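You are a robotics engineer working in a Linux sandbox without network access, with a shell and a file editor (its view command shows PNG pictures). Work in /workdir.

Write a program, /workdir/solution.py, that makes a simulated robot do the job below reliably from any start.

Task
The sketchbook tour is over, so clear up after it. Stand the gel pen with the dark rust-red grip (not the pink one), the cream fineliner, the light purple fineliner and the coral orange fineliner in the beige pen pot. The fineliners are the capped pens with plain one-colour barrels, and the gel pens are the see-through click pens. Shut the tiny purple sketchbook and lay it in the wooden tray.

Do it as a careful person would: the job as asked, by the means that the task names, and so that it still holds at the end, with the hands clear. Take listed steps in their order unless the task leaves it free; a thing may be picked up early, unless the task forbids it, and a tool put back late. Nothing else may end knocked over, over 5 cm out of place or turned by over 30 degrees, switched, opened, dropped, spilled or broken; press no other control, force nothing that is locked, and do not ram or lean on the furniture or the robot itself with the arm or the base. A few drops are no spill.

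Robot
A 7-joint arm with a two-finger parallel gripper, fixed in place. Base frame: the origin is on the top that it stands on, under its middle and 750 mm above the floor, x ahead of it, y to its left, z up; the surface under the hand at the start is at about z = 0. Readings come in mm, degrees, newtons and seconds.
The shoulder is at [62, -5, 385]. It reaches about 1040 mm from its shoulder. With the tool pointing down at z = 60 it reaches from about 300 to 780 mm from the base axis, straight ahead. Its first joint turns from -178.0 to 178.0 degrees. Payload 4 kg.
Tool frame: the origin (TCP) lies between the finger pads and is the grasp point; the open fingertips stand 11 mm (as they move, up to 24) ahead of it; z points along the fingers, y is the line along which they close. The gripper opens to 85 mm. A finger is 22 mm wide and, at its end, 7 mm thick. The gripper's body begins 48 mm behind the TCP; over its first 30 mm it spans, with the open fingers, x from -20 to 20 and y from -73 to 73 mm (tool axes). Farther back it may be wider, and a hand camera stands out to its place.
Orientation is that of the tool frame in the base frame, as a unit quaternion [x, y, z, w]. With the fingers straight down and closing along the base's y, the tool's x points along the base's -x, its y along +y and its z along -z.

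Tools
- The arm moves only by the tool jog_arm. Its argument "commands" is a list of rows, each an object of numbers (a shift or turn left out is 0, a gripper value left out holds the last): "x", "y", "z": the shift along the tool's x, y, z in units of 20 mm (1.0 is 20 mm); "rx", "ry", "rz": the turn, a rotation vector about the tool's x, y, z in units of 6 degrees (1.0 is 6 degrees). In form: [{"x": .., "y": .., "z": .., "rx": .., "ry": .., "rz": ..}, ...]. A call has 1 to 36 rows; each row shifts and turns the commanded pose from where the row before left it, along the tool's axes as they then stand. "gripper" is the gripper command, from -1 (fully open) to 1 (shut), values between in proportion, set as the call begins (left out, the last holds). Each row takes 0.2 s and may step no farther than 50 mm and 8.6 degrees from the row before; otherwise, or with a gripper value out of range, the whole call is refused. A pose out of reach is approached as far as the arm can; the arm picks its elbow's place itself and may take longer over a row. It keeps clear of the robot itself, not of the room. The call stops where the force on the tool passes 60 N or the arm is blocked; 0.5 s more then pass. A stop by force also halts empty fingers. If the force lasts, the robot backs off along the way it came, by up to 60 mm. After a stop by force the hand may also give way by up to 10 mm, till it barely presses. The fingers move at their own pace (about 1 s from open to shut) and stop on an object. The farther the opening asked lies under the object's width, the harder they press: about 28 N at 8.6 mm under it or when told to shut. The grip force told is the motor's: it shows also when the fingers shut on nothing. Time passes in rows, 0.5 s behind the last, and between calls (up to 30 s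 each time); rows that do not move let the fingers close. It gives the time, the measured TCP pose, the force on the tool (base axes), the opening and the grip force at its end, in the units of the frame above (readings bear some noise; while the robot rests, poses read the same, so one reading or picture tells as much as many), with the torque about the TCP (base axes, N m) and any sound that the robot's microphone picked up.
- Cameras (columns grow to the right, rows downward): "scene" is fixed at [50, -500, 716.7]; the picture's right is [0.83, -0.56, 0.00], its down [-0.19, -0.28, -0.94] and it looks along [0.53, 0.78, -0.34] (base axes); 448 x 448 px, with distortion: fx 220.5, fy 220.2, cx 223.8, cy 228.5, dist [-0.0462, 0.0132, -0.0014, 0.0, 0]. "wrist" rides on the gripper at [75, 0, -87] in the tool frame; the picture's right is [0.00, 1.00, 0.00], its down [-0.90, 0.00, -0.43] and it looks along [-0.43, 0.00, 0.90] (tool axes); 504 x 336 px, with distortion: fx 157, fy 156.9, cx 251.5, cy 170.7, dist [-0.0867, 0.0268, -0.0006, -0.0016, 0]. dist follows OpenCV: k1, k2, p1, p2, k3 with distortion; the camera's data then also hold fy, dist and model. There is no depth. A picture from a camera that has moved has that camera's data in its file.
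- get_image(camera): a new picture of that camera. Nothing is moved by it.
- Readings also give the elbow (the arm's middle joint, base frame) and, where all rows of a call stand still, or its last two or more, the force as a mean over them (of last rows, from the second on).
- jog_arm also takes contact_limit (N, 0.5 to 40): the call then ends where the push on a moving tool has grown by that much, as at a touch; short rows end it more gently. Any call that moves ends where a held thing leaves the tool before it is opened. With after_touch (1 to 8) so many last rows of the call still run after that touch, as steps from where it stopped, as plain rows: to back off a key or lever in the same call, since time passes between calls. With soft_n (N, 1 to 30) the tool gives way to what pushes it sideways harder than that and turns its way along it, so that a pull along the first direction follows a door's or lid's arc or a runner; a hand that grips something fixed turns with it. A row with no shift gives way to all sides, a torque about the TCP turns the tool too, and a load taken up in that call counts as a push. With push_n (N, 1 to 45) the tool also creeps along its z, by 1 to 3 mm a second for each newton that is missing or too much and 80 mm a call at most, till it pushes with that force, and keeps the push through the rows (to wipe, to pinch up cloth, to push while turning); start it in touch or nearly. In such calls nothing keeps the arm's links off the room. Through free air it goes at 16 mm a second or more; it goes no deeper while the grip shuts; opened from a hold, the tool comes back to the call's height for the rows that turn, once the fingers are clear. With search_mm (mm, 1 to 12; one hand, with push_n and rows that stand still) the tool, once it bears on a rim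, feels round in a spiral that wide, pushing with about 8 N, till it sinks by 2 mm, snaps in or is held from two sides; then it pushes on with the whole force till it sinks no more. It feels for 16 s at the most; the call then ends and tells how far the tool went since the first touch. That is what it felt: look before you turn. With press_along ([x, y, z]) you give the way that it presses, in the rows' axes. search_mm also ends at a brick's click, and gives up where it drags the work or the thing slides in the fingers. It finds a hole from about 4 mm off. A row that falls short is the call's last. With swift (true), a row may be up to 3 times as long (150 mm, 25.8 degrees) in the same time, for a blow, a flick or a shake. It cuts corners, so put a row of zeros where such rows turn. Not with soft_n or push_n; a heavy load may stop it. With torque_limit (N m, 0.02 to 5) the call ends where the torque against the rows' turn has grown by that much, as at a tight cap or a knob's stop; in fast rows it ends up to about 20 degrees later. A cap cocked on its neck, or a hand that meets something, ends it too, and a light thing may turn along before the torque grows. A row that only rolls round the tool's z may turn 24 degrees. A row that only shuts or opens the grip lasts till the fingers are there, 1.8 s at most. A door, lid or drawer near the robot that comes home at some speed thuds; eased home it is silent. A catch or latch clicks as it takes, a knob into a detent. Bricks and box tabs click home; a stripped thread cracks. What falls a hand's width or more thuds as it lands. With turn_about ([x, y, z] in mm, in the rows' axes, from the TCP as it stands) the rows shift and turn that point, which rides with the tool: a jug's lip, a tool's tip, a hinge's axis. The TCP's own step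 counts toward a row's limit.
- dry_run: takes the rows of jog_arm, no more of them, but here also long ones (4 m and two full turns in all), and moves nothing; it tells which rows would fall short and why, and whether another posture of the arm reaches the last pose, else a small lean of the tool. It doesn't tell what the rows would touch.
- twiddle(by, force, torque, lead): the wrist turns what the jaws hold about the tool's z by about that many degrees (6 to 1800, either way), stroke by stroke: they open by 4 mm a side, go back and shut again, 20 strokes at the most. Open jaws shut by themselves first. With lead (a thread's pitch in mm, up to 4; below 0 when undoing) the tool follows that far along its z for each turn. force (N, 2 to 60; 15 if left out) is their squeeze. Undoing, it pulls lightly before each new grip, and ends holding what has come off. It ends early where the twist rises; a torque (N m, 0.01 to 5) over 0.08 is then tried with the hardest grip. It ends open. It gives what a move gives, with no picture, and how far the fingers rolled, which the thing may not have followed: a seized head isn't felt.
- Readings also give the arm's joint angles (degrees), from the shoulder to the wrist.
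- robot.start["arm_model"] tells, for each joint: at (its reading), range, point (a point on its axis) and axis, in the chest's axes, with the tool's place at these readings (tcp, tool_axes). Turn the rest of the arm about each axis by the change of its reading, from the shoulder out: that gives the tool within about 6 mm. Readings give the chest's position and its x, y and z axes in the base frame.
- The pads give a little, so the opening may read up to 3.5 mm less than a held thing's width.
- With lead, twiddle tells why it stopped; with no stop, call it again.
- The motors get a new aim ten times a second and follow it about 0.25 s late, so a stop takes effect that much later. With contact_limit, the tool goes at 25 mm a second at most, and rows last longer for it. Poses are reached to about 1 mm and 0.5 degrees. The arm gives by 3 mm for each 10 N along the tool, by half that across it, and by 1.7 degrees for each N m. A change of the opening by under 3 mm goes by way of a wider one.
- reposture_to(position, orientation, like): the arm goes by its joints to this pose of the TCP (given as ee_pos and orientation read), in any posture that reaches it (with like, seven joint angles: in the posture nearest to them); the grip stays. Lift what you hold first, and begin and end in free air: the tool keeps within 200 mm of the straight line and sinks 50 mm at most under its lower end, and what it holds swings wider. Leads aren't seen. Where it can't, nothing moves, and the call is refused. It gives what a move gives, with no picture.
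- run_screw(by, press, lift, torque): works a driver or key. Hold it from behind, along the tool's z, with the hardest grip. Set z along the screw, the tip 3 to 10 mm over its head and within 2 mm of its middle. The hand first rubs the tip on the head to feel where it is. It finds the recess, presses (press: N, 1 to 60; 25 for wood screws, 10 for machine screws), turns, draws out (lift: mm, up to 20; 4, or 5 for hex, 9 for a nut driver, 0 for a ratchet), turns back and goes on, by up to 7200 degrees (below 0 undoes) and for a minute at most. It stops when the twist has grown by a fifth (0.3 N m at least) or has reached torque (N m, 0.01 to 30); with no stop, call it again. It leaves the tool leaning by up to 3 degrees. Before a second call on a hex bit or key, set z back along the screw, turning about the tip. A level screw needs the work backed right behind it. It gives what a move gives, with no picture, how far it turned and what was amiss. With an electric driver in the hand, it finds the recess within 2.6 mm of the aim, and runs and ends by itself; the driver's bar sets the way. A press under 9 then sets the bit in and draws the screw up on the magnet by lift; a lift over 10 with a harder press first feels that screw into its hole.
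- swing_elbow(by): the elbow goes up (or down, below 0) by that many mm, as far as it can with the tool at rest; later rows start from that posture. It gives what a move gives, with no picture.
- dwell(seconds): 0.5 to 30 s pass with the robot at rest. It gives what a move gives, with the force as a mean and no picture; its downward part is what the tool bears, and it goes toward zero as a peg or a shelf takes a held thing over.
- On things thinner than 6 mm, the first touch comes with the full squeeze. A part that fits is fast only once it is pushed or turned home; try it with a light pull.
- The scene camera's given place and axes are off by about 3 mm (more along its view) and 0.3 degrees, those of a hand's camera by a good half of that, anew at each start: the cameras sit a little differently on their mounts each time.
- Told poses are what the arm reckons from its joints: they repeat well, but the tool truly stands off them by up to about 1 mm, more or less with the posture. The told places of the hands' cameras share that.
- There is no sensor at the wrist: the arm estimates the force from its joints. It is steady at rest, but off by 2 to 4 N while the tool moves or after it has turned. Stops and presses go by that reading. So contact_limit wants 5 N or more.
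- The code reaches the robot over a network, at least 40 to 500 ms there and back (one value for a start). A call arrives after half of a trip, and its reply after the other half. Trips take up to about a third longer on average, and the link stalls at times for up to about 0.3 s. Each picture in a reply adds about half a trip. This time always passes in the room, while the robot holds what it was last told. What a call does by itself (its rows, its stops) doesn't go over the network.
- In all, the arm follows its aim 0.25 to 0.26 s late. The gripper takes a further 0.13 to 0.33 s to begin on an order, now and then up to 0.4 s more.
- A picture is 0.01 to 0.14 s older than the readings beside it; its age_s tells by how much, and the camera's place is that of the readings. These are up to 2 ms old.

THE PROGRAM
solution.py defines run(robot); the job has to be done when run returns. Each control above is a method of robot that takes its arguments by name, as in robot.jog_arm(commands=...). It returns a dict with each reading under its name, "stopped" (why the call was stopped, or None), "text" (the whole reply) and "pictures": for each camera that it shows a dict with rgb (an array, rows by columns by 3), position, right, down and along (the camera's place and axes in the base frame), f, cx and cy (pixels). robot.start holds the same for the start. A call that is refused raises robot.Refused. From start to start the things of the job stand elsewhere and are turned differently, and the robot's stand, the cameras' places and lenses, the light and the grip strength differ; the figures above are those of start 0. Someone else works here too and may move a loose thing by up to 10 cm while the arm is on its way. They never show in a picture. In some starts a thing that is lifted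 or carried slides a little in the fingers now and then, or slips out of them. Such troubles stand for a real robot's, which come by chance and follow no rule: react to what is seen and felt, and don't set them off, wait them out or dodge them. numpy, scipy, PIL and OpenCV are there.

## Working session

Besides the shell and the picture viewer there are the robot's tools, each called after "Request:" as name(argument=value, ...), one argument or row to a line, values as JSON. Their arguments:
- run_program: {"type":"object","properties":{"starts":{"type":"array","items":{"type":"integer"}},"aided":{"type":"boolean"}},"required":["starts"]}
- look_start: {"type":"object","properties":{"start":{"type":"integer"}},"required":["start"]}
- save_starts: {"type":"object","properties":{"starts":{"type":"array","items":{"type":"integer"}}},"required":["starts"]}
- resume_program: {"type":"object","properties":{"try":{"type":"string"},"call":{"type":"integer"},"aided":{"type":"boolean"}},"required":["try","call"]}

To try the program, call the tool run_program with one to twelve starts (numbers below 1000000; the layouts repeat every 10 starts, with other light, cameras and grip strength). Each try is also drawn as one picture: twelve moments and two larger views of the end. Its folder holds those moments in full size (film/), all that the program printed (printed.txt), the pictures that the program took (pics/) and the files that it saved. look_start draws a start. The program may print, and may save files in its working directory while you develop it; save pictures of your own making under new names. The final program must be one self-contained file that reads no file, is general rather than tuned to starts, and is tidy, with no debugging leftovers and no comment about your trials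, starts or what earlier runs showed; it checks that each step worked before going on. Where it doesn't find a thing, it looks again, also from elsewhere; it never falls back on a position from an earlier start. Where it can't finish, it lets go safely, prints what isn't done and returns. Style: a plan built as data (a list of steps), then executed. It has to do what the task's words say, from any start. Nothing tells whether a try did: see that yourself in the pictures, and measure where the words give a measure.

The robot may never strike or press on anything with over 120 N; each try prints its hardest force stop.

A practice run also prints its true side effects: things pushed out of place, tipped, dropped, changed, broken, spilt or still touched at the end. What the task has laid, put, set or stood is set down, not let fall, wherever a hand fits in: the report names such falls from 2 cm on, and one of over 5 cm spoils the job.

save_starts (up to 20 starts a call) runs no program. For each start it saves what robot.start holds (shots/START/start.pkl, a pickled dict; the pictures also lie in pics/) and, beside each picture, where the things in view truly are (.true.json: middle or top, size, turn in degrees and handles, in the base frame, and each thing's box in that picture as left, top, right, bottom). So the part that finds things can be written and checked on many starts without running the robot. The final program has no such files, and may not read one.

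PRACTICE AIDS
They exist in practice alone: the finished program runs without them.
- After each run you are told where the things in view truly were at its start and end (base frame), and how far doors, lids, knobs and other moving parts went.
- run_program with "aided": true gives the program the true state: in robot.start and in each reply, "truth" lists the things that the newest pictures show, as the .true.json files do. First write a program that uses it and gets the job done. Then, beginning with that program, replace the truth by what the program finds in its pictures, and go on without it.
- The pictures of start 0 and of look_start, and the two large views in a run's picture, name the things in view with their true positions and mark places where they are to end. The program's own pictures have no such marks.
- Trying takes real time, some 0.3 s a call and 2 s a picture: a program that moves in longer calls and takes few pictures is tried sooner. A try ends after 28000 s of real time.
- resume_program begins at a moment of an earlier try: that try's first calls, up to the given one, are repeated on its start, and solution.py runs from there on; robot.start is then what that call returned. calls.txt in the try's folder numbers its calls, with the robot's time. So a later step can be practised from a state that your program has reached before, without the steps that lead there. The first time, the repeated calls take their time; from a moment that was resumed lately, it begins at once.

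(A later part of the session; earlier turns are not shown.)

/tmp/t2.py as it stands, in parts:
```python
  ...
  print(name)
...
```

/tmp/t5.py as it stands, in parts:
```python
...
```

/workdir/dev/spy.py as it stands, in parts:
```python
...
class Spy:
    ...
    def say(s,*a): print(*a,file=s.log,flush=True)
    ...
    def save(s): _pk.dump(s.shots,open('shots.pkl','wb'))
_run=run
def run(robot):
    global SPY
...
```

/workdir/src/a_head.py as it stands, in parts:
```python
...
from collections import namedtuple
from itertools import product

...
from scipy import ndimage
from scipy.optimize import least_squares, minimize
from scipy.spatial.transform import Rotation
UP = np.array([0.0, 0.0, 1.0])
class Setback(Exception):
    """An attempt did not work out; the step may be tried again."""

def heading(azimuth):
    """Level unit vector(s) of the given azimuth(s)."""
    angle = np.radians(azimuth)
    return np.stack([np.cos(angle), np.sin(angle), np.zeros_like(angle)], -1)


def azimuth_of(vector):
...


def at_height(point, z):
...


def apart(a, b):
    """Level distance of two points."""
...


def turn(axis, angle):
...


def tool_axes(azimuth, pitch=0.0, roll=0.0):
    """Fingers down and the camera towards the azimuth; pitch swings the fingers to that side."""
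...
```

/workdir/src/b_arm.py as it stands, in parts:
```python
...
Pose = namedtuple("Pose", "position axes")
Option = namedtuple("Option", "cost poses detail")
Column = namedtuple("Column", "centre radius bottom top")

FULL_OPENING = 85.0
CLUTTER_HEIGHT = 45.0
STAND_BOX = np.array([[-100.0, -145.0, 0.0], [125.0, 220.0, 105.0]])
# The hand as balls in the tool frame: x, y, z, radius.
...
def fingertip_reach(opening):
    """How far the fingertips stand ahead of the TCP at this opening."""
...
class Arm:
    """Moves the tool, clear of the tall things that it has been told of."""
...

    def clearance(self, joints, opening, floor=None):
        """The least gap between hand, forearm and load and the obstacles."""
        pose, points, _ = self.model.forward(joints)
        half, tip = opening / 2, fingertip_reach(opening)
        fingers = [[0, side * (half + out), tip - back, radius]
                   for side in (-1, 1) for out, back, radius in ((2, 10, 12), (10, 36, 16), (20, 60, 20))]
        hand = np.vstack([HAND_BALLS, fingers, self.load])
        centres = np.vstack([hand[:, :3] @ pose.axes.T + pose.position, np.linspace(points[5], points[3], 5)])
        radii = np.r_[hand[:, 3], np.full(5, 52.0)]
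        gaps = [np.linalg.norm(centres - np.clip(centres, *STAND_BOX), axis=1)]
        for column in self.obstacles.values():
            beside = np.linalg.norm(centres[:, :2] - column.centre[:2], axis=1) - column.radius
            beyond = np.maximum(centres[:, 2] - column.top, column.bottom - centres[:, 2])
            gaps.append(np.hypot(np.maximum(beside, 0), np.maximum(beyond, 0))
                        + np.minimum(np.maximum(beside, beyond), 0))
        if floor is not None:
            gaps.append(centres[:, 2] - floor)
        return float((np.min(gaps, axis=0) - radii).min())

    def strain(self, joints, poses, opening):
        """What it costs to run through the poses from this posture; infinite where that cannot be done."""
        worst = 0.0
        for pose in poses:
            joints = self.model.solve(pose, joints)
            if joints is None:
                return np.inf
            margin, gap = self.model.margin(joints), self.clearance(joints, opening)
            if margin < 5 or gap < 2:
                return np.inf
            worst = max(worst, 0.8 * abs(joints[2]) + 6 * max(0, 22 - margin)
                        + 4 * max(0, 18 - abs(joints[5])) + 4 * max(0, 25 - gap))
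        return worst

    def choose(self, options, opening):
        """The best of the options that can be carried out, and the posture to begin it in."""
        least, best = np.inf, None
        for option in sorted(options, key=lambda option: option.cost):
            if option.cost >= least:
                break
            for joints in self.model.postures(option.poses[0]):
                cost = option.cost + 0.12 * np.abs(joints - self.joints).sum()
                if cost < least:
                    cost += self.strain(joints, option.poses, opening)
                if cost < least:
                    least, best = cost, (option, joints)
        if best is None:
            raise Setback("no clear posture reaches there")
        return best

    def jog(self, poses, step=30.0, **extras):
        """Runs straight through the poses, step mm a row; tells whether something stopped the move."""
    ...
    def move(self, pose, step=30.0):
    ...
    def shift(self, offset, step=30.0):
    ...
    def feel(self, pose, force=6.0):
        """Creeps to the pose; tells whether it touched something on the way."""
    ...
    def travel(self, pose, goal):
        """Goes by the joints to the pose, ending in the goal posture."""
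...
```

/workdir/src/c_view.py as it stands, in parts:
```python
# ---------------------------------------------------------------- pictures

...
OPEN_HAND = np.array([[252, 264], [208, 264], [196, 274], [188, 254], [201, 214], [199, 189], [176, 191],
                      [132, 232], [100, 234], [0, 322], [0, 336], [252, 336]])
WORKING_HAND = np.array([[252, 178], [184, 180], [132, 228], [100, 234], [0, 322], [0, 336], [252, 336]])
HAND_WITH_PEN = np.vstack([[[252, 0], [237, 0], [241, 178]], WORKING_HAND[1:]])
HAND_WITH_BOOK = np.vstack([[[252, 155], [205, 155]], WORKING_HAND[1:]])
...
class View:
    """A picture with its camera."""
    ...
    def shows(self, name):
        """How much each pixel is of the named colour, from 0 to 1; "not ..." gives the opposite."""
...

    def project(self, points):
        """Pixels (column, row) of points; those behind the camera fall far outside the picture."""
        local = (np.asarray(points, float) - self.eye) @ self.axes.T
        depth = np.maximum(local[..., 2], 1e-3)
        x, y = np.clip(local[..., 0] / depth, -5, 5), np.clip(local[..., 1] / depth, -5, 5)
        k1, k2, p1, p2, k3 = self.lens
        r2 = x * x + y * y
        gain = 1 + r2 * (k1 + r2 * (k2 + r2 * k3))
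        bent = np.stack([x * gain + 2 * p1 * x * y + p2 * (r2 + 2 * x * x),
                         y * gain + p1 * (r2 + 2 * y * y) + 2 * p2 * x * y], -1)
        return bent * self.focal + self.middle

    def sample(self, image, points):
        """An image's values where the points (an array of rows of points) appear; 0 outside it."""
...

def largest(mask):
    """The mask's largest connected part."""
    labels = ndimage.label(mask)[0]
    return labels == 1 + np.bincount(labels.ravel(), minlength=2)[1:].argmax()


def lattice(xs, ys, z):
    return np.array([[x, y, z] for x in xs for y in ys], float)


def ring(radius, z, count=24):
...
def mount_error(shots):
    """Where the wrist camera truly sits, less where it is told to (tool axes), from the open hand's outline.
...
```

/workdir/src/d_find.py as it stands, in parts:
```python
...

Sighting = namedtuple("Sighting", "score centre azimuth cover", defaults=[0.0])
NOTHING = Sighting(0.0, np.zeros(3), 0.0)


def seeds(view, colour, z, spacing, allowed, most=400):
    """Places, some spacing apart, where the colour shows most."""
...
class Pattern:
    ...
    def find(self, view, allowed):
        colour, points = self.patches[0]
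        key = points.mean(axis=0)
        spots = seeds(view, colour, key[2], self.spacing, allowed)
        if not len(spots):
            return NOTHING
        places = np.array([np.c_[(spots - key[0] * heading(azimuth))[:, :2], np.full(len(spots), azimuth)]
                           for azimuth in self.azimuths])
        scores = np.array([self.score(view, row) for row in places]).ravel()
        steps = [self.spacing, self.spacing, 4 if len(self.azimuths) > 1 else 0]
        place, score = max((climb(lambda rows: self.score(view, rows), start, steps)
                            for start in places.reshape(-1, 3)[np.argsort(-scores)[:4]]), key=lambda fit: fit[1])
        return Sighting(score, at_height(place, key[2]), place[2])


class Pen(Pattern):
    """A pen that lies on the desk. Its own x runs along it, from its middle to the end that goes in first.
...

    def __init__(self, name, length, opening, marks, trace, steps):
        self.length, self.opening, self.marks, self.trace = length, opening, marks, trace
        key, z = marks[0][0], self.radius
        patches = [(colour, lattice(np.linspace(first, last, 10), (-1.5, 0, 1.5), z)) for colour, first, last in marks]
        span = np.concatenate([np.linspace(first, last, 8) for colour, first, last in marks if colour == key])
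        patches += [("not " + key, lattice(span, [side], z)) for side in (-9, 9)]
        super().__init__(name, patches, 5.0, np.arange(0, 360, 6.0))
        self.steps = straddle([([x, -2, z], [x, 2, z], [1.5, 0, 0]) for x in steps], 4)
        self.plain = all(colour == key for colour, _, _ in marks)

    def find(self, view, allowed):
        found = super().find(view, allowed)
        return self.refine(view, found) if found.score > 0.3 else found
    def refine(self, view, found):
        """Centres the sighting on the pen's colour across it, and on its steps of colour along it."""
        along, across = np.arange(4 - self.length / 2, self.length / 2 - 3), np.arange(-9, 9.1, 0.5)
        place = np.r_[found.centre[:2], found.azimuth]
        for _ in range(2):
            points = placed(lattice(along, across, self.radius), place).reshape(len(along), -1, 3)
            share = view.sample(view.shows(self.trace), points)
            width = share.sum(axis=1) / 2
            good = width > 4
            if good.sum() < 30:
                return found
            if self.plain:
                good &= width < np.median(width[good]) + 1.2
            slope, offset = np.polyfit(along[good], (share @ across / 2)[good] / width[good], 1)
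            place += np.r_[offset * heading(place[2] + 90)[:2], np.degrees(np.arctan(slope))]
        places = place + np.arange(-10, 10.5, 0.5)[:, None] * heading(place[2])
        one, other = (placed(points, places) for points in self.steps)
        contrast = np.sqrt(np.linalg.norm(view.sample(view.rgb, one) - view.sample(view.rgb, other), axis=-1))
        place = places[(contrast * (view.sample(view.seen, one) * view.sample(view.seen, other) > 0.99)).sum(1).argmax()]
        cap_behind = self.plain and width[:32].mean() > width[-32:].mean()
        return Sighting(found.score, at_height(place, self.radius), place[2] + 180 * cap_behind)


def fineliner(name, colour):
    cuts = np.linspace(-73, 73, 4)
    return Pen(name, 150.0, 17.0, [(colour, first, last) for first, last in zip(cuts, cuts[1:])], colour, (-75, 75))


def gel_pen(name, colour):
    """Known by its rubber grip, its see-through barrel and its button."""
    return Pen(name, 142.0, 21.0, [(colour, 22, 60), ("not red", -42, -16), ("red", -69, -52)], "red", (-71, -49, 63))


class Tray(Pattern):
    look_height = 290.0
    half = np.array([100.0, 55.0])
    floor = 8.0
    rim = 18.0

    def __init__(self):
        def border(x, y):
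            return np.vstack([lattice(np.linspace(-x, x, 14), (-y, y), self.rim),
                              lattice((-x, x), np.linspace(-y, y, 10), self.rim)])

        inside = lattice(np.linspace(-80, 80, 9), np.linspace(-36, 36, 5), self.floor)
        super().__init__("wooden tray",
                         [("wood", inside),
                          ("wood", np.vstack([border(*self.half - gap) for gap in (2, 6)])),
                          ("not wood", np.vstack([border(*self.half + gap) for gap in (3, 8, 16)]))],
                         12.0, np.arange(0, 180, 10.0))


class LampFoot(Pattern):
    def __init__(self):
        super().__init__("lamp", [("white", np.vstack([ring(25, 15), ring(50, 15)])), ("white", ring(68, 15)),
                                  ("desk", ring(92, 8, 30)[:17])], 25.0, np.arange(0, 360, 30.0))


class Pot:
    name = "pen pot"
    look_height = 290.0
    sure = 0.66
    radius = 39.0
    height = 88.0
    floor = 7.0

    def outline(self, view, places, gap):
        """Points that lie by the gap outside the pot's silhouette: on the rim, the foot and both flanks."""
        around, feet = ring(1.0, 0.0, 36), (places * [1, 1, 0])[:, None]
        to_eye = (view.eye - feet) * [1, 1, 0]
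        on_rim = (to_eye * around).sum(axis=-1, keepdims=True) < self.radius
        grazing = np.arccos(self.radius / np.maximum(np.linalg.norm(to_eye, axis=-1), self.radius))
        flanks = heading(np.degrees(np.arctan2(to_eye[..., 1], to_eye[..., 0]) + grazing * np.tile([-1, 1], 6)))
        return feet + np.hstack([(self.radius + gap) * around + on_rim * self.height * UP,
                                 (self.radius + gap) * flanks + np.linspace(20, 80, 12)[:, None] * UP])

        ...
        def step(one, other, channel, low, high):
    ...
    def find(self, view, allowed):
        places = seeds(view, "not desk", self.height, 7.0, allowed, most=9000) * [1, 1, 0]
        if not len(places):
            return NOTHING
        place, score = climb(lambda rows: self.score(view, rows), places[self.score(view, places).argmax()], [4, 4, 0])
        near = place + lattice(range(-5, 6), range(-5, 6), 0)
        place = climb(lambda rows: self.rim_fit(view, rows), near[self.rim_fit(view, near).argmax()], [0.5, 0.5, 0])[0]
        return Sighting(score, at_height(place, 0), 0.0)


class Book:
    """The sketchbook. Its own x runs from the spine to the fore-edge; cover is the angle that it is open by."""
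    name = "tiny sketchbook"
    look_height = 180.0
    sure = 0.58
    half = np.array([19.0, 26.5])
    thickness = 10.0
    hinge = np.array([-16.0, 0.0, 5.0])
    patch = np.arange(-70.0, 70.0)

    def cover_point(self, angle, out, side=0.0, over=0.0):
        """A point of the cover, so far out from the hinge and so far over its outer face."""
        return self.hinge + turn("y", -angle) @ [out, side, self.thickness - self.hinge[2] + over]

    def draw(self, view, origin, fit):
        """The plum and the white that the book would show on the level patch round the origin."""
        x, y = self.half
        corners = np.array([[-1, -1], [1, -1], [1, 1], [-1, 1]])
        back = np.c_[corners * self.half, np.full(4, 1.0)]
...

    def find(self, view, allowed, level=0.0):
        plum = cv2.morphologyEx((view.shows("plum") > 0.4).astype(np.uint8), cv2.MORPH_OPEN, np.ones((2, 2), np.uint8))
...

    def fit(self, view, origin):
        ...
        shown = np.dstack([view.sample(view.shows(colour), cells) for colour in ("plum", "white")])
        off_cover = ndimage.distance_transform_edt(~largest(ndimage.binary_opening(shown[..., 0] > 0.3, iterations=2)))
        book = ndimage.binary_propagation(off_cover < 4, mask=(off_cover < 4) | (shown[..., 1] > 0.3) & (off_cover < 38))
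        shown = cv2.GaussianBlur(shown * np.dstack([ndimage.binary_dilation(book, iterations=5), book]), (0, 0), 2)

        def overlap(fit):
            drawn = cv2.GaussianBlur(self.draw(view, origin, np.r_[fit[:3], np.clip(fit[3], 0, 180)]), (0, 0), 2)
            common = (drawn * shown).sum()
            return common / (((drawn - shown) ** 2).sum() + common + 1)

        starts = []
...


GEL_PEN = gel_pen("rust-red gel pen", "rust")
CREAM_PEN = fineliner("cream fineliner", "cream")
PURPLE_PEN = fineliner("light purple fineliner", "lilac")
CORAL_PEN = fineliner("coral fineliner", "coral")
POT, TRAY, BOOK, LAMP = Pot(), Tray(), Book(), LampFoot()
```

```bash
cd /workdir && python - <<'E'
p='src/d_find.py'; t=open(p).read()
t=t.replace('''        off_cover = ndimage.distance_transform_edt(~largest(ndimage.binary_opening(shown[..., 0] > 0.3, iterations=2)))
''','''        plum = ndimage.binary_opening(shown[..., 0] > 0.3, iterations=2)
        plum = ndimage.binary_propagation(plum & (np.linalg.norm(cells - origin, axis=-1) < 12), mask=plum)
        if not plum.any():
            return NOTHING
        off_cover = ndimage.distance_transform_edt(~plum)
''')
t=t.replace('''        places = seeds(view, "not desk", self.height, 7.0, allowed, most=9000) * [1, 1, 0]
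''','''        covered = view.sample(1 - view.shows("desk"), GRID + self.height * UP) > 0.5
        places = GRID[covered][allowed(GRID[covered])][:30000]
''')
t=t.replace('''NOTHING = Sighting(0.0, np.zeros(3), 0.0)
''','''NOTHING = Sighting(0.0, np.zeros(3), 0.0)
CELL = 8.0
GRID = np.dstack(np.meshgrid(np.arange(-1200, 1200, CELL), np.arange(-1200, 1200, CELL), [0.0]))
''')
open(p,'w').write(t)
E
python /tmp/t2.py book pot; python /tmp/t5.py
```

```text
book
0 [0.59 5.4 5.3 -6.7 106] [0.84 1.4 -0.1 -0.0 95] [0.94 2.1 0.2 2.0 111] [0.94 1.9 -0.8 -0.0 116] [0.98 1.4 -0.3 1.1 115] 3.2
1 [0.20 574 -326 119 0.0] [0.16 194 359 -152 72] [0.95 -0.0 -2.3 3.3 112] [0.91 0.5 -1.2 2.4 108] [0.98 -0.2 -0.5 0.5 115] 3.2
2 [0.71 5.0 4.4 -1.2 109] [0.00 614 -205 -45 0.0] [0.94 -0.5 0.3 2.7 111] [0.89 0.2 -0.0 2.9 108] [0.97 -1.4 0.2 0.7 115] 2.5
3 [0.83 1.4 -4.5 -0.6 113] [0.00 614 -205 -45 0.0] [0.95 -1.0 -1.3 1.2 113] [0.92 -0.5 -0.8 1.8 110] [0.98 -0.9 0.3 0.1 114] 2.9
4 [0.80 0.4 -7.7 -1.8 110] [0.00 614 -205 -45 0.0] [0.95 -0.6 -1.0 1.9 113] [0.90 0.3 -0.4 2.0 109] [0.98 -1.0 -0.1 0.8 115] 3.6
5 [0.70 -8.2 3.6 -5.0 104] [0.90 0.2 -1.1 2.0 107] [0.94 0.8 0.3 -0.1 111] [0.94 1.5 -0.7 0.2 115] [0.98 1.1 -0.5 1.2 115] 3.1
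6 [0.38 108 72 -88 72] [0.07 636 175 -135 101] [0.95 -0.4 -1.6 2.2 113] [0.90 0.8 -1.3 3.0 110] [0.98 -0.9 -0.5 0.6 115] 3.2
7 [0.74 3.4 1.2 0.0 109] [0.00 614 -205 -45 0.0] [0.94 -0.1 0.1 1.9 113] [0.89 1.2 -0.1 1.9 108] [0.98 0.4 0.9 0.5 114] 3.7
8 [0.88 -1.0 -1.0 -0.0 110] [0.14 186 325 28 43] [0.94 0.7 -0.7 2.7 111] [0.88 0.2 -0.5 2.9 107] [0.97 -0.1 0.4 0.6 114] 2.7
9 [0.49 700 -234 132 12] [0.00 614 -205 -45 0.0] [0.96 0.7 -1.3 1.9 113] [0.93 1.1 -0.3 1.9 112] [0.98 0.3 0.2 0.6 116] 2.8
pot
0 [0.71 1.0 2.9] [0.80 -0.9 2.0] [0.50 106 513] [0.97 0.0 -0.6] [0.83 -0.1 0.8] 1.1
1 [0.79 0.2 1.9] [0.78 -2.9 0.3] [0.39 -353 -234] [0.96 1.0 1.9] [1.00 -2.2 0.8] 0.8
2 [0.81 -0.2 -1.8] [0.66 -0.6 2.5] [0.41 -286 -271] [0.95 1.5 2.8] [0.78 0.8 1.3] 0.8
3 [0.85 -1.9 1.5] [0.71 -0.4 -1.9] [0.72 1.5 4.0] [0.96 0.8 1.3] [1.00 -3.2 -2.0] 1.0
4 [0.86 -3.2 5.0] [0.75 0.9 -0.9] [0.73 1.2 1.6] [0.97 1.8 1.2] [0.92 1.1 -0.6] 1.0
5 [0.67 -7.8 6.8] [0.82 -1.4 1.3] [0.37 -1.4 1.6] [0.96 -0.7 -1.3] [1.00 -0.8 0.3] 1.1
6 [0.65 -476 -702] [0.74 -2.1 0.2] [0.78 0.6 1.9] [0.97 1.1 2.1] [0.86 3.4 2.1] 1.1
7 [0.76 2.9 -5.0] [0.31 -102 -819] [0.85 3.6 2.8] [0.96 1.8 0.4] [0.88 1.6 -2.7] 1.0
8 [0.78 0.9 4.8] [0.78 1.8 2.8] [0.41 -447 -355] [0.99 -0.2 -0.1] [1.00 -1.2 -1.7] 0.8
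9 [0.88 6.5 -5.3] [0.79 -2.0 1.1] [0.68 -1.2 1.4] [0.97 0.7 0.5] [1.00 -0.8 -0.2] 1.0
0 0.83 [-0.12  0.75  0.  ] [0.25] [0.7  0.12 0.29 0.08 0.44]
1 1.0 [-2.22  0.78  0.  ] [0.39] [0.96 0.07 0.48 0.01 0.03]
2 0.78 [0.84 1.28 0.  ] [0.34] [0.69 0.   0.   0.21 0.39]
3 1.0 [-3.25 -2.    0.  ] [0.39] [0.97 0.11 0.4  0.09 0.12]
4 0.92 [ 1.12 -0.59  0.  ] [0.38] [0.91 0.38 0.36 0.01 0.04]
5 1.0 [-0.84  0.34  0.  ] [0.31] [0.94 0.01 0.11 0.22 0.39]
6 0.86 [3.44 2.12 0.  ] [0.36] [0.75 0.49 0.48 0.13 0.04]
7 0.88 [ 1.56 -2.66  0.  ] [0.32] [0.84 0.33 0.39 0.   0.18]
8 1.0 [-1.16 -1.66  0.  ] [0.37] [0.72 0.11 0.27 0.07 0.1 ]
9 1.0 [-0.84 -0.19  0.  ] [0.37] [0.98 0.37 0.42 0.   0.  ]
[ 0.12  0.69 -1.5 ]
3 0.41 [-14.78  21.59   0.  ]
4 0.83 [0.44 0.62 0.  ]
8 0.81 [0.91 0.44 0.  ]
12 0.22 [-34.34   9.78   0.  ]
13 0.56 [-1.81  2.47  0.  ]
17 0.72 [-1.06  1.94  0.  ]
35 0.69 [-2.41  2.09  0.  ]
36 0.89 [2.75 0.5  0.  ]
45 0.44 [-20.19  -2.62   0.  ]
37 Sighting(score=np.float64(0.461517333984375), centre=array([583.24, 216.56,   0.  ]), azimuth=np.float64(216.58115422868832), cover=112.45443048184825) [([606.0, 204.0, 19.0], None, 113.5), ([580.0, 206.0, 3.0], -4.0, None)]
43 Sighting(score=np.float64(0.7488861083984375), centre=array([580.17, 212.51,   0.  ]), azimuth=np.float64(-6.702403261696875), cover=0.0) [([581.0, 205.0, 12.0], None, 9.9), ([580.0, 206.0, 3.0], -4.0, None)]
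44 Sighting(score=np.float64(0.9547346830368042), centre=array([579.38, 205.36,   0.  ]), azimuth=np.float64(175.81694441361032), cover=0.0) [([581.0, 205.0, 12.0], None, 9.9), ([580.0, 206.0, 3.0], -4.0, None)]
45 Sighting(score=np.float64(0.9088333249092102), centre=array([580.36, 206.31,   0.  ]), azimuth=np.float64(-5.7613159270901555), cover=0.0) [([581.0, 205.0, 12.0], None, 9.9), ([580.0, 206.0, 3.0], -4.0, None)]
```

```bash
cd /workdir && python - <<'E'
p='src/a_head.py'; t=open(p).read()
t=t.replace("import least_squares, minimize","import minimize"); open(p,'w').write(t)
p='src/c_view.py'; t=open(p).read()
a=t.index("def largest"); b=t.index("def lattice"); t=t[:a]+t[b:]
t=t.replace('''    def project(self''','''    def clutter(self):
        """Where something lies on the desk: other colours, and the desk's own where it is lighter than round about."""
        grey = self.rgb.mean(axis=2).astype(np.uint8)
        return np.maximum(self.shows("not desk"), grey > 1.25 * cv2.medianBlur(grey, 41)).astype(np.float32)

    def project(self''')
open(p,'w').write(t)
p='src/d_find.py'; t=open(p).read()
t=t.replace('''Sighting = namedtuple("Sighting", "score centre azimuth cover", defaults=[0.0])
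NOTHING''','''class Sighting(namedtuple("Sighting", "score centre azimuth cover", defaults=[0.0])):
    """Where a thing was seen. The centre lies on what the thing rests on."""

    def at(self, points):
        """Where points of the thing's own frame are."""
        return self.centre + np.asarray(points, float) @ turn("z", self.azimuth).T


NOTHING''')
t=t.replace("at_height(place, key[2]), place[2])","at_height(place, 0), place[2])").replace("at_height(place, self.radius), place[2] +","at_height(place, 0), place[2] +")
t=t.replace('''        self.plain = all(colour == key for colour, _, _ in marks)
''','''        self.plain = all(colour == key for colour, _, _ in marks)
        self.body = np.vstack([lattice(np.linspace(first, last, 10), [0], z)
                               for colour, first, last in marks if not colour.startswith("not ")])
''')
t=t.replace('''

def fineliner(''','''
    def standing(self, view, pot):
        """How well the view shows this pen sticking out of the pot, from 0 to 1."""
        feet, props = (np.array(points) for points in zip(*product(ring(27, POT.floor, 16), ring(29, POT.height, 60))))
        ways = (props - feet) / np.linalg.norm(props - feet, axis=1, keepdims=True)
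        heights = np.linspace(100 if self.plain else self.length - 18, self.length - 4, 8)
        points = pot.centre + feet[:, None] + heights[:, None] * ways[:, None]
        aside = np.cross(ways, points[:, -1] - view.eye)
        aside = (2 * aside / np.linalg.norm(aside, axis=1, keepdims=True))[:, None]
        return float(view.sample(view.shows(self.trace), np.hstack([points - aside, points + aside])).mean(axis=1).max())


def fineliner(''')
t=t.replace('''        inside = lattice(np.linspace(-80, 80, 9), np.linspace(-36, 36, 5), self.floor)
''','''        self.body = lattice(np.linspace(-85, 85, 9), np.linspace(-40, 40, 5), self.floor)
''').replace('("wood", inside)','("wood", self.body)').replace("    rim = 18.0\n",'    rim = 18.0\n    trace = "wood"\n')
t=t.replace('''    floor = 7.0
''','''    floor = 7.0
    trace = "not desk"
    body = np.vstack([ring(30, z) for z in (20, 35, 50)])
''')
t=t.replace('''    patch = np.arange(-70.0, 70.0)
''','''    patch = np.arange(-70.0, 70.0)
    trace = "not desk"
    body = lattice(np.linspace(-13, 13, 4), np.linspace(-20, 20, 6), thickness)
''').replace("    sure = 0.58\n","    sure = 0.78\n")
t=t.replace('''        def overlap(fit):
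            drawn = cv2.GaussianBlur(self.draw(view, origin, np.r_[fit[:3], np.clip(fit[3], 0, 180)]), (0, 0), 2)
''','''        seen = view.sample(view.seen, cells)[..., None]

        def overlap(fit):
            drawn = cv2.GaussianBlur(seen * self.draw(view, origin, np.r_[fit[:3], np.clip(fit[3], 0, 180)]), (0, 0), 2)
''').replace("(0, 0), 2)\n\n        seen","(0, 0), 2)\n        seen")
t=t.replace("def find(self, view, allowed, level=0.0):","def find(self, view, allowed, level=0.0):")
open(p,'w').write(t.rstrip()+"\n\n\n")
E
cat > src/e_eyes.py <<'E'
# ---------------------------------------------------------------- looking about

CAMERA = np.array([75.0, 0.0, -88.0])
SURVEY_HEIGHT = 360.0


def viewpoint(axes, target, distance, off_axis=-3.0):
    """The pose with these axes from which the wrist camera sees the target, clear of the fingers."""
    return Pose(target - axes @ (CAMERA + distance * turn("y", off_axis)[:, 2]), axes)


def within(centre, radius):
    return lambda points: np.linalg.norm((points - centre)[..., :2], axis=-1) < radius


class Eyes:
    """Takes pictures, searches for things and remembers where they were last seen."""

    def __init__(self, robot, arm):
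        self.robot, self.arm = robot, arm
        self.hand_shots, self.mount = [], np.zeros(3)
        self.load_outline = None
        self.desk_seen = np.zeros(GRID.shape[:2], bool)
        self.desk = np.ones(GRID.shape[:2], np.uint8)
        self.known, self.wide_views = {}, []
        pictures = robot.start["pictures"]
        self.take_in(View(pictures["scene"]))
        self.take_in(self.wrist_view(pictures["wrist"]))

    def wrist_view(self, picture):
        is_open = self.arm.opening > FULL_OPENING - 1
        if is_open and len(self.hand_shots) < 8:
            self.hand_shots.append((picture, self.arm.pose))
            self.mount = mount_error(self.hand_shots)
        hidden = OPEN_HAND if is_open else WORKING_HAND if self.load_outline is None else self.load_outline
        return View(picture, self.arm.pose.axes @ self.mount, hidden)

    def look(self):
        return self.wrist_view(self.robot.get_image(camera="wrist")["pictures"]["wrist"])

    def on_desk(self, points):
        cells = np.clip(np.round((points - GRID[0, 0]) / CELL), 0, len(GRID) - 1).astype(int)
        return self.desk[cells[..., 1], cells[..., 0]] > 0

    def take_in(self, view):
        """Learns from a wide view how far the desk goes and where the tall things stand."""
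        self.wide_views.append((view, {}))
        self.desk_seen |= ndimage.binary_opening(view.sample(view.shows("desk"), GRID) > 0.6, iterations=4)
        if self.desk_seen.any():
            hull = cv2.convexHull(cv2.findNonZero(self.desk_seen.astype(np.uint8)))
            self.desk = cv2.fillConvexPoly(np.zeros_like(self.desk), hull, 1)
        lamp = LAMP.find(view, self.on_desk) if self.known.get(LAMP, NOTHING).score < 0.95 else NOTHING
        if lamp.score > max(LAMP.sure, self.known.get(LAMP, NOTHING).score):
            self.note(LAMP, lamp)
        if POT in self.known:
            pot = POT.find(view, within(self.known[POT].centre, 130))
            if pot.score > POT.sure and apart(pot.centre, self.known[POT].centre) > 25:
                self.note(POT, pot)
        return view

    def note(self, thing, found):
        self.known[thing] = found
        if thing is LAMP:
            self.arm.obstacles.update(post=Column(found.centre, 60, 0, 520), shade=Column(found.centre, 190, 390, 520))
        if thing is POT:
            self.arm.obstacles["pot"] = Column(found.centre, POT.radius, 0, POT.height)
            if "pens" in self.arm.obstacles:
                self.note_pens(self.lean)
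        return found

    def note_pens(self, lean):
        """Keeps the arm clear of pens that lean out of the pot towards this azimuth."""
        self.lean = lean
        self.arm.obstacles["pens"] = Column(self.known[POT].centre + 28 * heading(lean), 40, POT.height, 150)

    def look_at(self, target, height):
        bearing = azimuth_of(target - self.arm.model.base)
        options = []
        for pitch, yaw, off_axis, higher in product((0, 15, 30, 45), (0, -45, 45, -90, 90), (-3, 10), (0, 60)):
            distance = (height + higher) / np.cos(np.radians(pitch + off_axis))
            options.append(Option(2 * (pitch + abs(off_axis)) + 0.1 * abs(yaw) + higher,
                                  [viewpoint(tool_axes(bearing + yaw, pitch), target, distance, off_axis)], None))
        option, joints = self.arm.choose(options, self.arm.opening)
        self.arm.travel(option.poses[0], joints)
        return self.take_in(self.look())

    def find(self, thing, view, allowed=None):
        found = thing.find(view, allowed or self.on_desk)
        if thing is BOOK and TRAY in self.known and TRAY.holds(self.known[TRAY], found.centre):
            return BOOK.find(view, within(found.centre, 60), TRAY.floor)
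        return found

    def leads(self, thing):
        """What the latest wide views suggest, the likeliest first."""
        for view, results in self.wide_views[-6:]:
            if thing not in results:
                results[thing] = self.find(thing, view)
        leads = [results[thing] for _, results in self.wide_views[-6:] if results[thing].score > 0.45]
        return sorted(leads, key=lambda lead: -lead.score)

    def spots(self, first):
        """Places to look at from high up: the given ones, then all of the desk that is within reach."""
        cells = GRID[::8, ::8][self.desk[::8, ::8] > 0]
        cells = cells[within(self.arm.model.base, 1000)(cells) & ~within(self.arm.model.base, 330)(cells)]
        middle = first[0] if first else cells.mean(axis=0)
        visited = []
        for spot in first + sorted(cells, key=lambda cell: apart(cell, middle)):
            if all(apart(spot, other) > 190 for other in visited):
                visited.append(spot)
        return visited

    def close_look(self, thing, lead):
        """Follows a lead from near by; gives the sighting and the view, or None."""
        for _ in range(3):
            view = self.look_at(lead.centre, thing.look_height)
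            found = self.find(thing, view)
            if found.score < 0.8 * thing.sure:
                break
            if apart(found.centre, lead.centre) < 60:
                return (self.note(thing, found), view) if found.score >= thing.sure else None
            lead = found
        return None

    def locate(self, thing):
        """Finds the thing afresh: where it was last, where wide views hint at it, or anywhere on the desk."""
        last = self.known.get(thing) or next((lead for lead in self.leads(thing) if lead.score > 0.85), None)
        with suppress(OutOfReach):
            if last and (result := self.close_look(thing, last)):
                return result
        self.take_in(View(self.robot.get_image(camera="scene")["pictures"]["scene"]))
        for spot in self.spots([lead.centre for lead in [last] + self.leads(thing) if lead]):
            with suppress(OutOfReach):
                lead = self.find(thing, self.look_at(spot, SURVEY_HEIGHT))
                if lead.score > 0.85 * thing.sure and (result := self.close_look(thing, lead)):
                    return result
        raise Setback(f"the {thing.name} is nowhere to be seen")

    def confirm(self, thing, view, least=None):
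        """The thing as this view shows it, if it is still about where it was; else None."""
        last = self.known[thing]
        found = self.find(thing, view, within(last.centre, 130))
        if found.score < (least or thing.sure):
            return None
        self.note(thing, found)
        return found if apart(found.centre, last.centre) < 12 else None

    def stays(self, thing):
        """Whether the thing is still in its place, as far as that shows from right above it."""
        return self.look().share(thing.trace, self.known[thing].at(thing.body)[None])[0] > 0.7


E
cat > src/f_job.py <<'E'
# ---------------------------------------------------------------- the job

Held = namedtuple("Held", "thing pose opening")
PEN_LEAN = 21.0
SAFE_HEIGHT = 200.0
ATTEMPTS = 5


def raised(pose, height):
    return Pose(pose.position + height * UP, pose.axes)


def fingertips_at(point, axes, opening):
    """The pose that has the fingertips round the point, with their lowest edge at its height."""
    ahead = axes @ [0, 0, fingertip_reach(opening)]
    return Pose(point - ahead + FINGER_HALF_WIDTH * abs(axes[2, 0]) * UP, axes)


def crowding(view, clutter, point, azimuth, opening):
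    """What it costs that other things lie where the fingers come down on both sides of the point."""
    def share(half_width, inner, outer):
        offsets = opening / 2 + np.linspace(inner, outer, 6)
        cells = lattice(np.linspace(-half_width, half_width, 10), np.r_[offsets, -offsets], 5)
        return view.sample(clutter, Sighting(1, point, azimuth).at(cells)[None]).mean()

    return 900 * share(12, 1, 8) + 60 * share(16, 1, 13)


def pen_grasps(pen, found, view):
    """Ways to take the pen by one end, with the camera towards the other: look, hover, grip."""
    clutter, options = view.clutter(), []
    for end, (overhang, overhang_cost) in product((1, -1), pen.overhangs.items()):
        azimuth = found.azimuth + (0 if end == 1 else 180)
        opening = pen.opening if end == 1 else 22.0
        point = found.at([end * (overhang - pen.length / 2), 0, 0])
        cost = crowding(view, clutter, point, azimuth, opening) + overhang_cost + (0 if end == 1 else pen.flip_cost)
        for pitch in (0, 15, -15, 30):
            grip = fingertips_at(point, tool_axes(azimuth, pitch), opening)
            poses = [viewpoint(grip.axes, found.centre, 195), raised(grip, 24), grip]
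            options.append(Option(cost + 4 * abs(pitch), poses, (opening, pen.length - overhang)))
    return options


def cover_strokes(found):
    """Ways to swing the cover shut with the closed fingers: look, hover, get behind it, follow its arc, press."""
    edge = BOOK.cover_point(found.cover, BOOK.cover_width)
    path = [BOOK.cover_point(angle, 27) for angle in (90, 70, 50, 30, 18) if angle < found.cover + 25]
    if found.cover > 75:
        path.insert(0, np.array([min(edge[0], path[0][0]) - 10, 0, np.clip(edge[2] - 8, 1.5, 28)]))
    path = [at_height(path[0], 62)] + path + [np.array([5, 0, BOOK.thickness - 5])]
    options = []
    for yaw, pitch in product((90, -90, 0, 180), (0, 20, -20, 35, -35)):
        axes = tool_axes(found.azimuth + yaw, pitch)
        corners = lattice((-FINGER_HALF_WIDTH, FINGER_HALF_WIDTH), (-7, 7), fingertip_reach(0)) @ axes.T
        lead = corners @ (heading(found.azimuth) - UP)
        contact = corners[lead > lead.max() - 0.5].mean(axis=0)
        poses = [viewpoint(axes, found.centre, 200)] + [Pose(point - contact, axes) for point in found.at(path)]
        options.append(Option(3 * abs(pitch) * (1 if yaw % 180 else 2) + (0 if yaw % 180 else 10), poses, None))
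    return options


def book_grasps(found, view, pitch_costs):
    """Ways to take the shut book, best by its head and foot, which keeps it shut: look, hover, grip."""
    clutter, options = view.clutter(), []
    for yaw in (0, 180, 90, -90):
        width = 2 * BOOK.half[0 if yaw % 180 else 1]
        cost = crowding(view, clutter, found.centre, found.azimuth + yaw, width + 12) + (80 if yaw % 180 else 0)
        for pitch, pitch_cost in pitch_costs.items():
            grip = fingertips_at(found.centre, tool_axes(found.azimuth + yaw, pitch), width + 12)
            poses = [viewpoint(grip.axes, found.centre, 190), raised(grip, 45), grip]
            options.append(Option(cost + pitch_cost, poses, (width, pitch)))
    return options


def tray_drops(found, pitch, width):
    """Ways to lay the book in the tray: look, hover, set down."""
    options = []
    for along, yaw in product((0, -25, 25, -48, 48), range(0, 360, 30)):
        down = fingertips_at(found.at([along, 0, TRAY.floor]), tool_axes(found.azimuth + yaw, pitch), width)
        cost = abs(along) + (0 if yaw % 180 == 90 else 12 if yaw % 90 == 0 else 20)
        options.append(Option(cost, [viewpoint(down.axes, found.centre, 260), raised(down, 40), down], None))
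    return options


class Job:
    def __init__(self, robot):
        self.arm = Arm(robot)
        self.eyes = Eyes(robot, self.arm)
        self.held = None

    def survey(self, thing):
        self.eyes.locate(thing)

    def approach(self, thing, options_for, opening):
        """Finds the thing and hovers over it; gives the chosen option, fitted to the latest sighting."""
        for _ in range(4):
            found, view = self.eyes.locate(thing)
            option, joints = self.arm.choose(options_for(found, view), opening)
            self.arm.travel(option.poses[0], joints)
            again = self.eyes.confirm(thing, self.eyes.look())
            twist = (again.azimuth - found.azimuth + 90) % 180 - 90 if again else np.inf
            if abs(twist) > 10:
                continue
            spin = turn("z", twist)
            poses = [Pose(again.centre + spin @ (pose.position - found.centre), spin @ pose.axes)
                     for pose in option.poses]
            if not self.held:
                self.arm.grip(opening)
            self.arm.move(poses[1])
            if self.eyes.stays(thing):
                return option._replace(poses=poses[2:])
            self.arm.move(poses[0])
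        raise Setback(f"the {thing.name} does not stay where it was seen")

    def pick(self, thing, grip, opening, widths):
        """Feels for the surface, shuts the fingers just above it and lifts the thing."""
        arm = self.arm
        if abs(arm.opening - opening) > 1.5:
            arm.grip(opening)
        arm.move(raised(grip, 20))
        arm.feel(raised(grip, -3))
        arm.shift((1.5 + fingertip_reach(widths[0]) - fingertip_reach(opening)) * UP)
        arm.grip(0)
        if not widths[0] < arm.opening < widths[1]:
            width = arm.opening
            arm.grip(opening)
            raise Setback(f"the fingers shut to {width:.0f} mm, which is not the {thing.name}")
        self.held = Held(thing, arm.pose, opening)
        self.eyes.load_outline = HAND_WITH_BOOK if thing is BOOK else HAND_WITH_PEN
        arm.shift(15 * UP, step=8)
        arm.shift(60 * UP, step=20)

    def release(self, opening):
        self.arm.grip(opening)
        self.held, self.eyes.load_outline, self.arm.load = None, None, np.zeros((0, 4))

    def insertions(self, tip, way, lane):
        """Ways to put the held pen in the pot, leaning away from the hand: stand off, above, inside, down."""
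        pot, options = self.eyes.known[POT], []
        pitch = PEN_LEAN - 90 + np.degrees(np.arctan2(way[2], way[0]))
        for azimuth in range(0, 360, 15):
            if "pens" in self.arm.obstacles:
                cost = 4 * abs((azimuth - self.eyes.lean + 180) % 360 - 180)
            else:
                cost = sum(max(0, 220 - apart(pot.centre + 55 * heading(azimuth), found.centre))
                           for thing, found in self.eyes.known.items() if thing in (BOOK, TRAY))
            axes = tool_axes(azimuth + 180, pitch)
            points = pot._replace(azimuth=azimuth).at([[-95, 0, 122], [-12, lane, 112], [-15, lane, 60],
                                                       [-16, lane, POT.floor + 3]])
            options.append(Option(cost, [Pose(point - axes @ tip, axes) for point in points], azimuth))
        return options

    def stand_pen(self, pen, lane):
        arm, eyes = self.arm, self.eyes
        option = self.approach(pen, lambda found, view: pen_grasps(pen, found, view), pen.opening)
        (grip,), (opening, reach) = option.poses, option.detail
        self.pick(pen, grip, opening, (5.5, 16.5))
        way = grip.axes.T @ heading(azimuth_of(grip.axes[:, 0]))
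        tip = np.array([0, 0, 20.0]) + reach * way
        arm.load = np.c_[tip - np.array([[0], [30], [60]]) * way, np.full(3, 8.0)]
        eyes.look()
        for _ in range(4):
            option, joints = arm.choose(self.insertions(tip, way, lane), arm.opening, ignoring=("pot", "pens"))
            arm.travel(option.poses[0], joints)
            before = eyes.known[POT]
            pot = eyes.confirm(POT, eyes.look(), 0.45)
            if pot:
                stand_off, above, inside, down = (Pose(pose.position + (pot.centre - before.centre) / 2, pose.axes)
                                                  for pose in option.poses)
                arm.move(above, step=20)
                eyes.look()
                arm.move(inside, step=12)
                arm.feel(down)
                if eyes.stays(POT):
                    break
                arm.move(above)
            eyes.locate(POT)
        else:
            raise Setback("the pen pot does not stay where it was seen")
        self.release(arm.opening + 12)
        arm.shift(15 * UP - 40 * arm.pose.axes[:, 2], step=15)
        eyes.note_pens(option.detail)
        arm.move(stand_off)
        arm.grip(FULL_OPENING)
        print("standing", pen.name, pen.standing(eyes.look(), eyes.known[POT]))

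    def shut_book(self):
        arm = self.arm
        option = self.approach(BOOK, lambda found, view: cover_strokes(found), 0)
        if arm.feel(option.poses[0]):
            raise Setback("the fingers met something on their way behind the cover")
        arm.jog(option.poses[1:-1], 2.5, contact_limit=8)
        arm.feel(option.poses[-1])
        gap = arm.pose.position[2] - option.poses[-1].position[2] - 5
        arm.shift(70 * UP, step=15)
        arm.grip(FULL_OPENING)
        found = self.eyes.locate(BOOK)[0]
        print("shut", gap, found)
        if gap > 2.5 or found.cover > 15:
            raise Setback("the cover is still open")

    def lay_book(self):
        arm, eyes = self.arm, self.eyes
        tray, pitch_costs = eyes.known[TRAY], {}
        for pitch in (0, 15, -15, 28, -28, 40):
            with suppress(OutOfReach):
                pitch_costs[pitch] = 3 * abs(pitch) + arm.choose(tray_drops(tray, pitch, 53), 65)[0].cost
        option = self.approach(BOOK, lambda found, view: book_grasps(found, view, pitch_costs), 65)
        (grip,), (width, pitch) = option.poses, option.detail
        self.pick(BOOK, grip, width + 12, (width - 6, width + 5))
        arm.load = np.array([[0, 0, 10, 28.0]])
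        eyes.look()
        (down,) = self.approach(TRAY, lambda found, view: tray_drops(found, pitch, width), width + 12).poses
        arm.move(raised(down, 22))
        arm.feel(raised(down, -3))
        print("down", arm.pose.position - down.position)
        self.release(width + 10)
        arm.shift(70 * UP, step=15)
        arm.grip(FULL_OPENING)
        eyes.known[BOOK] = Sighting(1.0, at_height(down.position, 0), 0.0)
        found = eyes.locate(BOOK)[0]
        print("laid", found)

    def recover(self):
        """Lifts the hand clear and frees it; a thing that it still holds goes back where it was taken from."""
        arm = self.arm
        if self.held:
            arm.grip(0)
            if arm.opening < 4:
                self.eyes.known[self.held.thing] = Sighting(1.0, at_height(arm.pose.position, 0), 0.0)
                self.release(20)
        arm.jog([raised(arm.pose, max(0.0, SAFE_HEIGHT - arm.pose.position[2]))])
        if self.held:
            _, pose, opening = self.held
            option, joints = arm.choose([Option(0, [raised(pose, 80), pose], None)], opening)
            arm.travel(option.poses[0], joints)
            arm.feel(pose)
            self.release(opening)
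            arm.shift(120 * UP)
        arm.grip(FULL_OPENING)


Step = namedtuple("Step", "aim action arguments")
PLAN = [
    Step("find the pen pot", Job.survey, (POT,)),
    Step("find the tray", Job.survey, (TRAY,)),
    Step("find the sketchbook", Job.survey, (BOOK,)),
    Step("stand the rust-red gel pen in the pot", Job.stand_pen, (GEL_PEN, -6.5)),
    Step("stand the cream fineliner in the pot", Job.stand_pen, (CREAM_PEN, 6.0)),
    Step("stand the light purple fineliner in the pot", Job.stand_pen, (PURPLE_PEN, -17.0)),
    Step("stand the coral fineliner in the pot", Job.stand_pen, (CORAL_PEN, 17.0)),
    Step("shut the sketchbook", Job.shut_book, ()),
    Step("lay the sketchbook in the tray", Job.lay_book, ()),
    Step("take the hand clear", Job.recover, ()),
]


def carry_out(job, step):
    """Tries a step until it works; tells whether it did."""
    for _ in range(ATTEMPTS):
        try:
            step.action(job, *step.arguments)
            return True
        except Setback as setback:
            print(f"Setback in '{step.aim}': {setback}")
            with suppress(Setback):
                job.recover()
    return False


def run(robot):
    job = Job(robot)
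    undone = [step.aim for step in PLAN if not carry_out(job, step)]
    print("Not done: " + "; ".join(undone) if undone else "All done.")
E
python - <<'E'
p='src/a_head.py'; t=open(p).read()
t=t.replace("from itertools","from contextlib import suppress\nfrom itertools")
t=t.replace('''def heading(''','''class OutOfReach(Setback):
    """No posture or way was found; nothing has moved."""


def heading(''')
open(p,'w').write(t)
p='src/b_arm.py'; t=open(p).read()
t=t.replace('raise Setback("no clear','raise OutOfReach("no clear').replace("FULL_OPENING = 85.0\n","FULL_OPENING = 85.0\nFINGER_HALF_WIDTH = 11.0\n")
t=t.replace("def clearance(self, joints, opening, floor=None):","def clearance(self, joints, opening, floor=None, ignoring=()):")
t=t.replace("        for column in self.obstacles.values():","        for column in (column for name, column in self.obstacles.items() if name not in ignoring):")
t=t.replace("def strain(self, joints, poses, opening):","def strain(self, joints, poses, opening, ignoring):").replace("self.clearance(joints, opening)\n","self.clearance(joints, opening, ignoring=ignoring)\n")
t=t.replace("def choose(self, options, opening):","def choose(self, options, opening, ignoring=()):").replace("option.poses, opening)","option.poses, opening, ignoring)")
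open(p,'w').write(t.rstrip()+"\n\n\n")
p='src/d_find.py'; t=open(p).read()
t=t.replace('''                         12.0, np.arange(0, 180, 10.0))
''','''                         12.0, np.arange(0, 180, 10.0))

    def holds(self, found, point, margin=0.0):
        return bool(np.all(np.abs((point - found.centre) @ turn("z", found.azimuth))[:2] < self.half - margin))
''')
t=t.replace("def __init__(self, name, length, opening, marks, trace, steps):\n        self.length, self.opening, self.marks, self.trace = length, opening, marks, trace\n",
"def __init__(self, name, length, marks, trace, steps, opening, overhangs, flip_cost):\n        self.length, self.trace = length, trace\n        self.opening, self.overhangs, self.flip_cost = opening, overhangs, flip_cost\n")
t=t.replace('''Pen(name, 150.0, 17.0, [(colour, first, last) for first, last in zip(cuts, cuts[1:])], colour, (-75, 75))''','''Pen(name, 150.0, [(colour, first, last) for first, last in zip(cuts, cuts[1:])], colour, (-75, 75),
               opening=17.0, overhangs={30: 0, 15: 15, 38: 20}, flip_cost=60)''')
t=t.replace('''Pen(name, 142.0, 21.0, [(colour, 22, 60), ("not red", -42, -16), ("red", -69, -52)], "red", (-71, -49, 63))''','''Pen(name, 142.0, [(colour, 22, 60), ("not red", -42, -16), ("red", -69, -52)], "red", (-71, -49, 63),
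               opening=21.0, overhangs={28: 0, 34: 5}, flip_cost=150)''')
t=t.replace("class LampFoot(Pattern):\n","class LampFoot(Pattern):\n    sure = 0.7\n\n")
open(p,'w').write(t)
p='dev/spy.py'; t=open(p).read()
t=t.replace('''_run=run
''','''def _wrap(cls,name,fmt):
    f=getattr(cls,name)
    def g(*a,**k):
        import time; t=time.process_time()
        r=f(*a,**k); SPY.say('   ',name,fmt(a,r),f'{time.process_time()-t:.1f}s'); return r
    setattr(cls,name,g)
_S=lambda r:f'{r.score:.2f} {r.centre} az {r.azimuth:.1f} c {r.cover:.0f}'
_wrap(Eyes,'find',lambda a,r:a[1].name+' '+_S(r))
_wrap(Eyes,'stays',lambda a,r:f'{a[1].name} {r}')
_wrap(Arm,'choose',lambda a,r:f'cost {r[0].cost:.0f} {r[0].detail} {r[1].round()}')
_co=carry_out
def carry_out(job,step):
    SPY.say('STEP',step.aim); return _co(job,step)
_print=print
def print(*a,**k):
    _print(*a,**k)
    if not k: SPY.say('PRINT',*a)
_run=run
''')
open(p,'w').write(t)
E
cat src/*.py dev/spy.py > solution.py; python -c "import solution"
```

```text
(no output)
```

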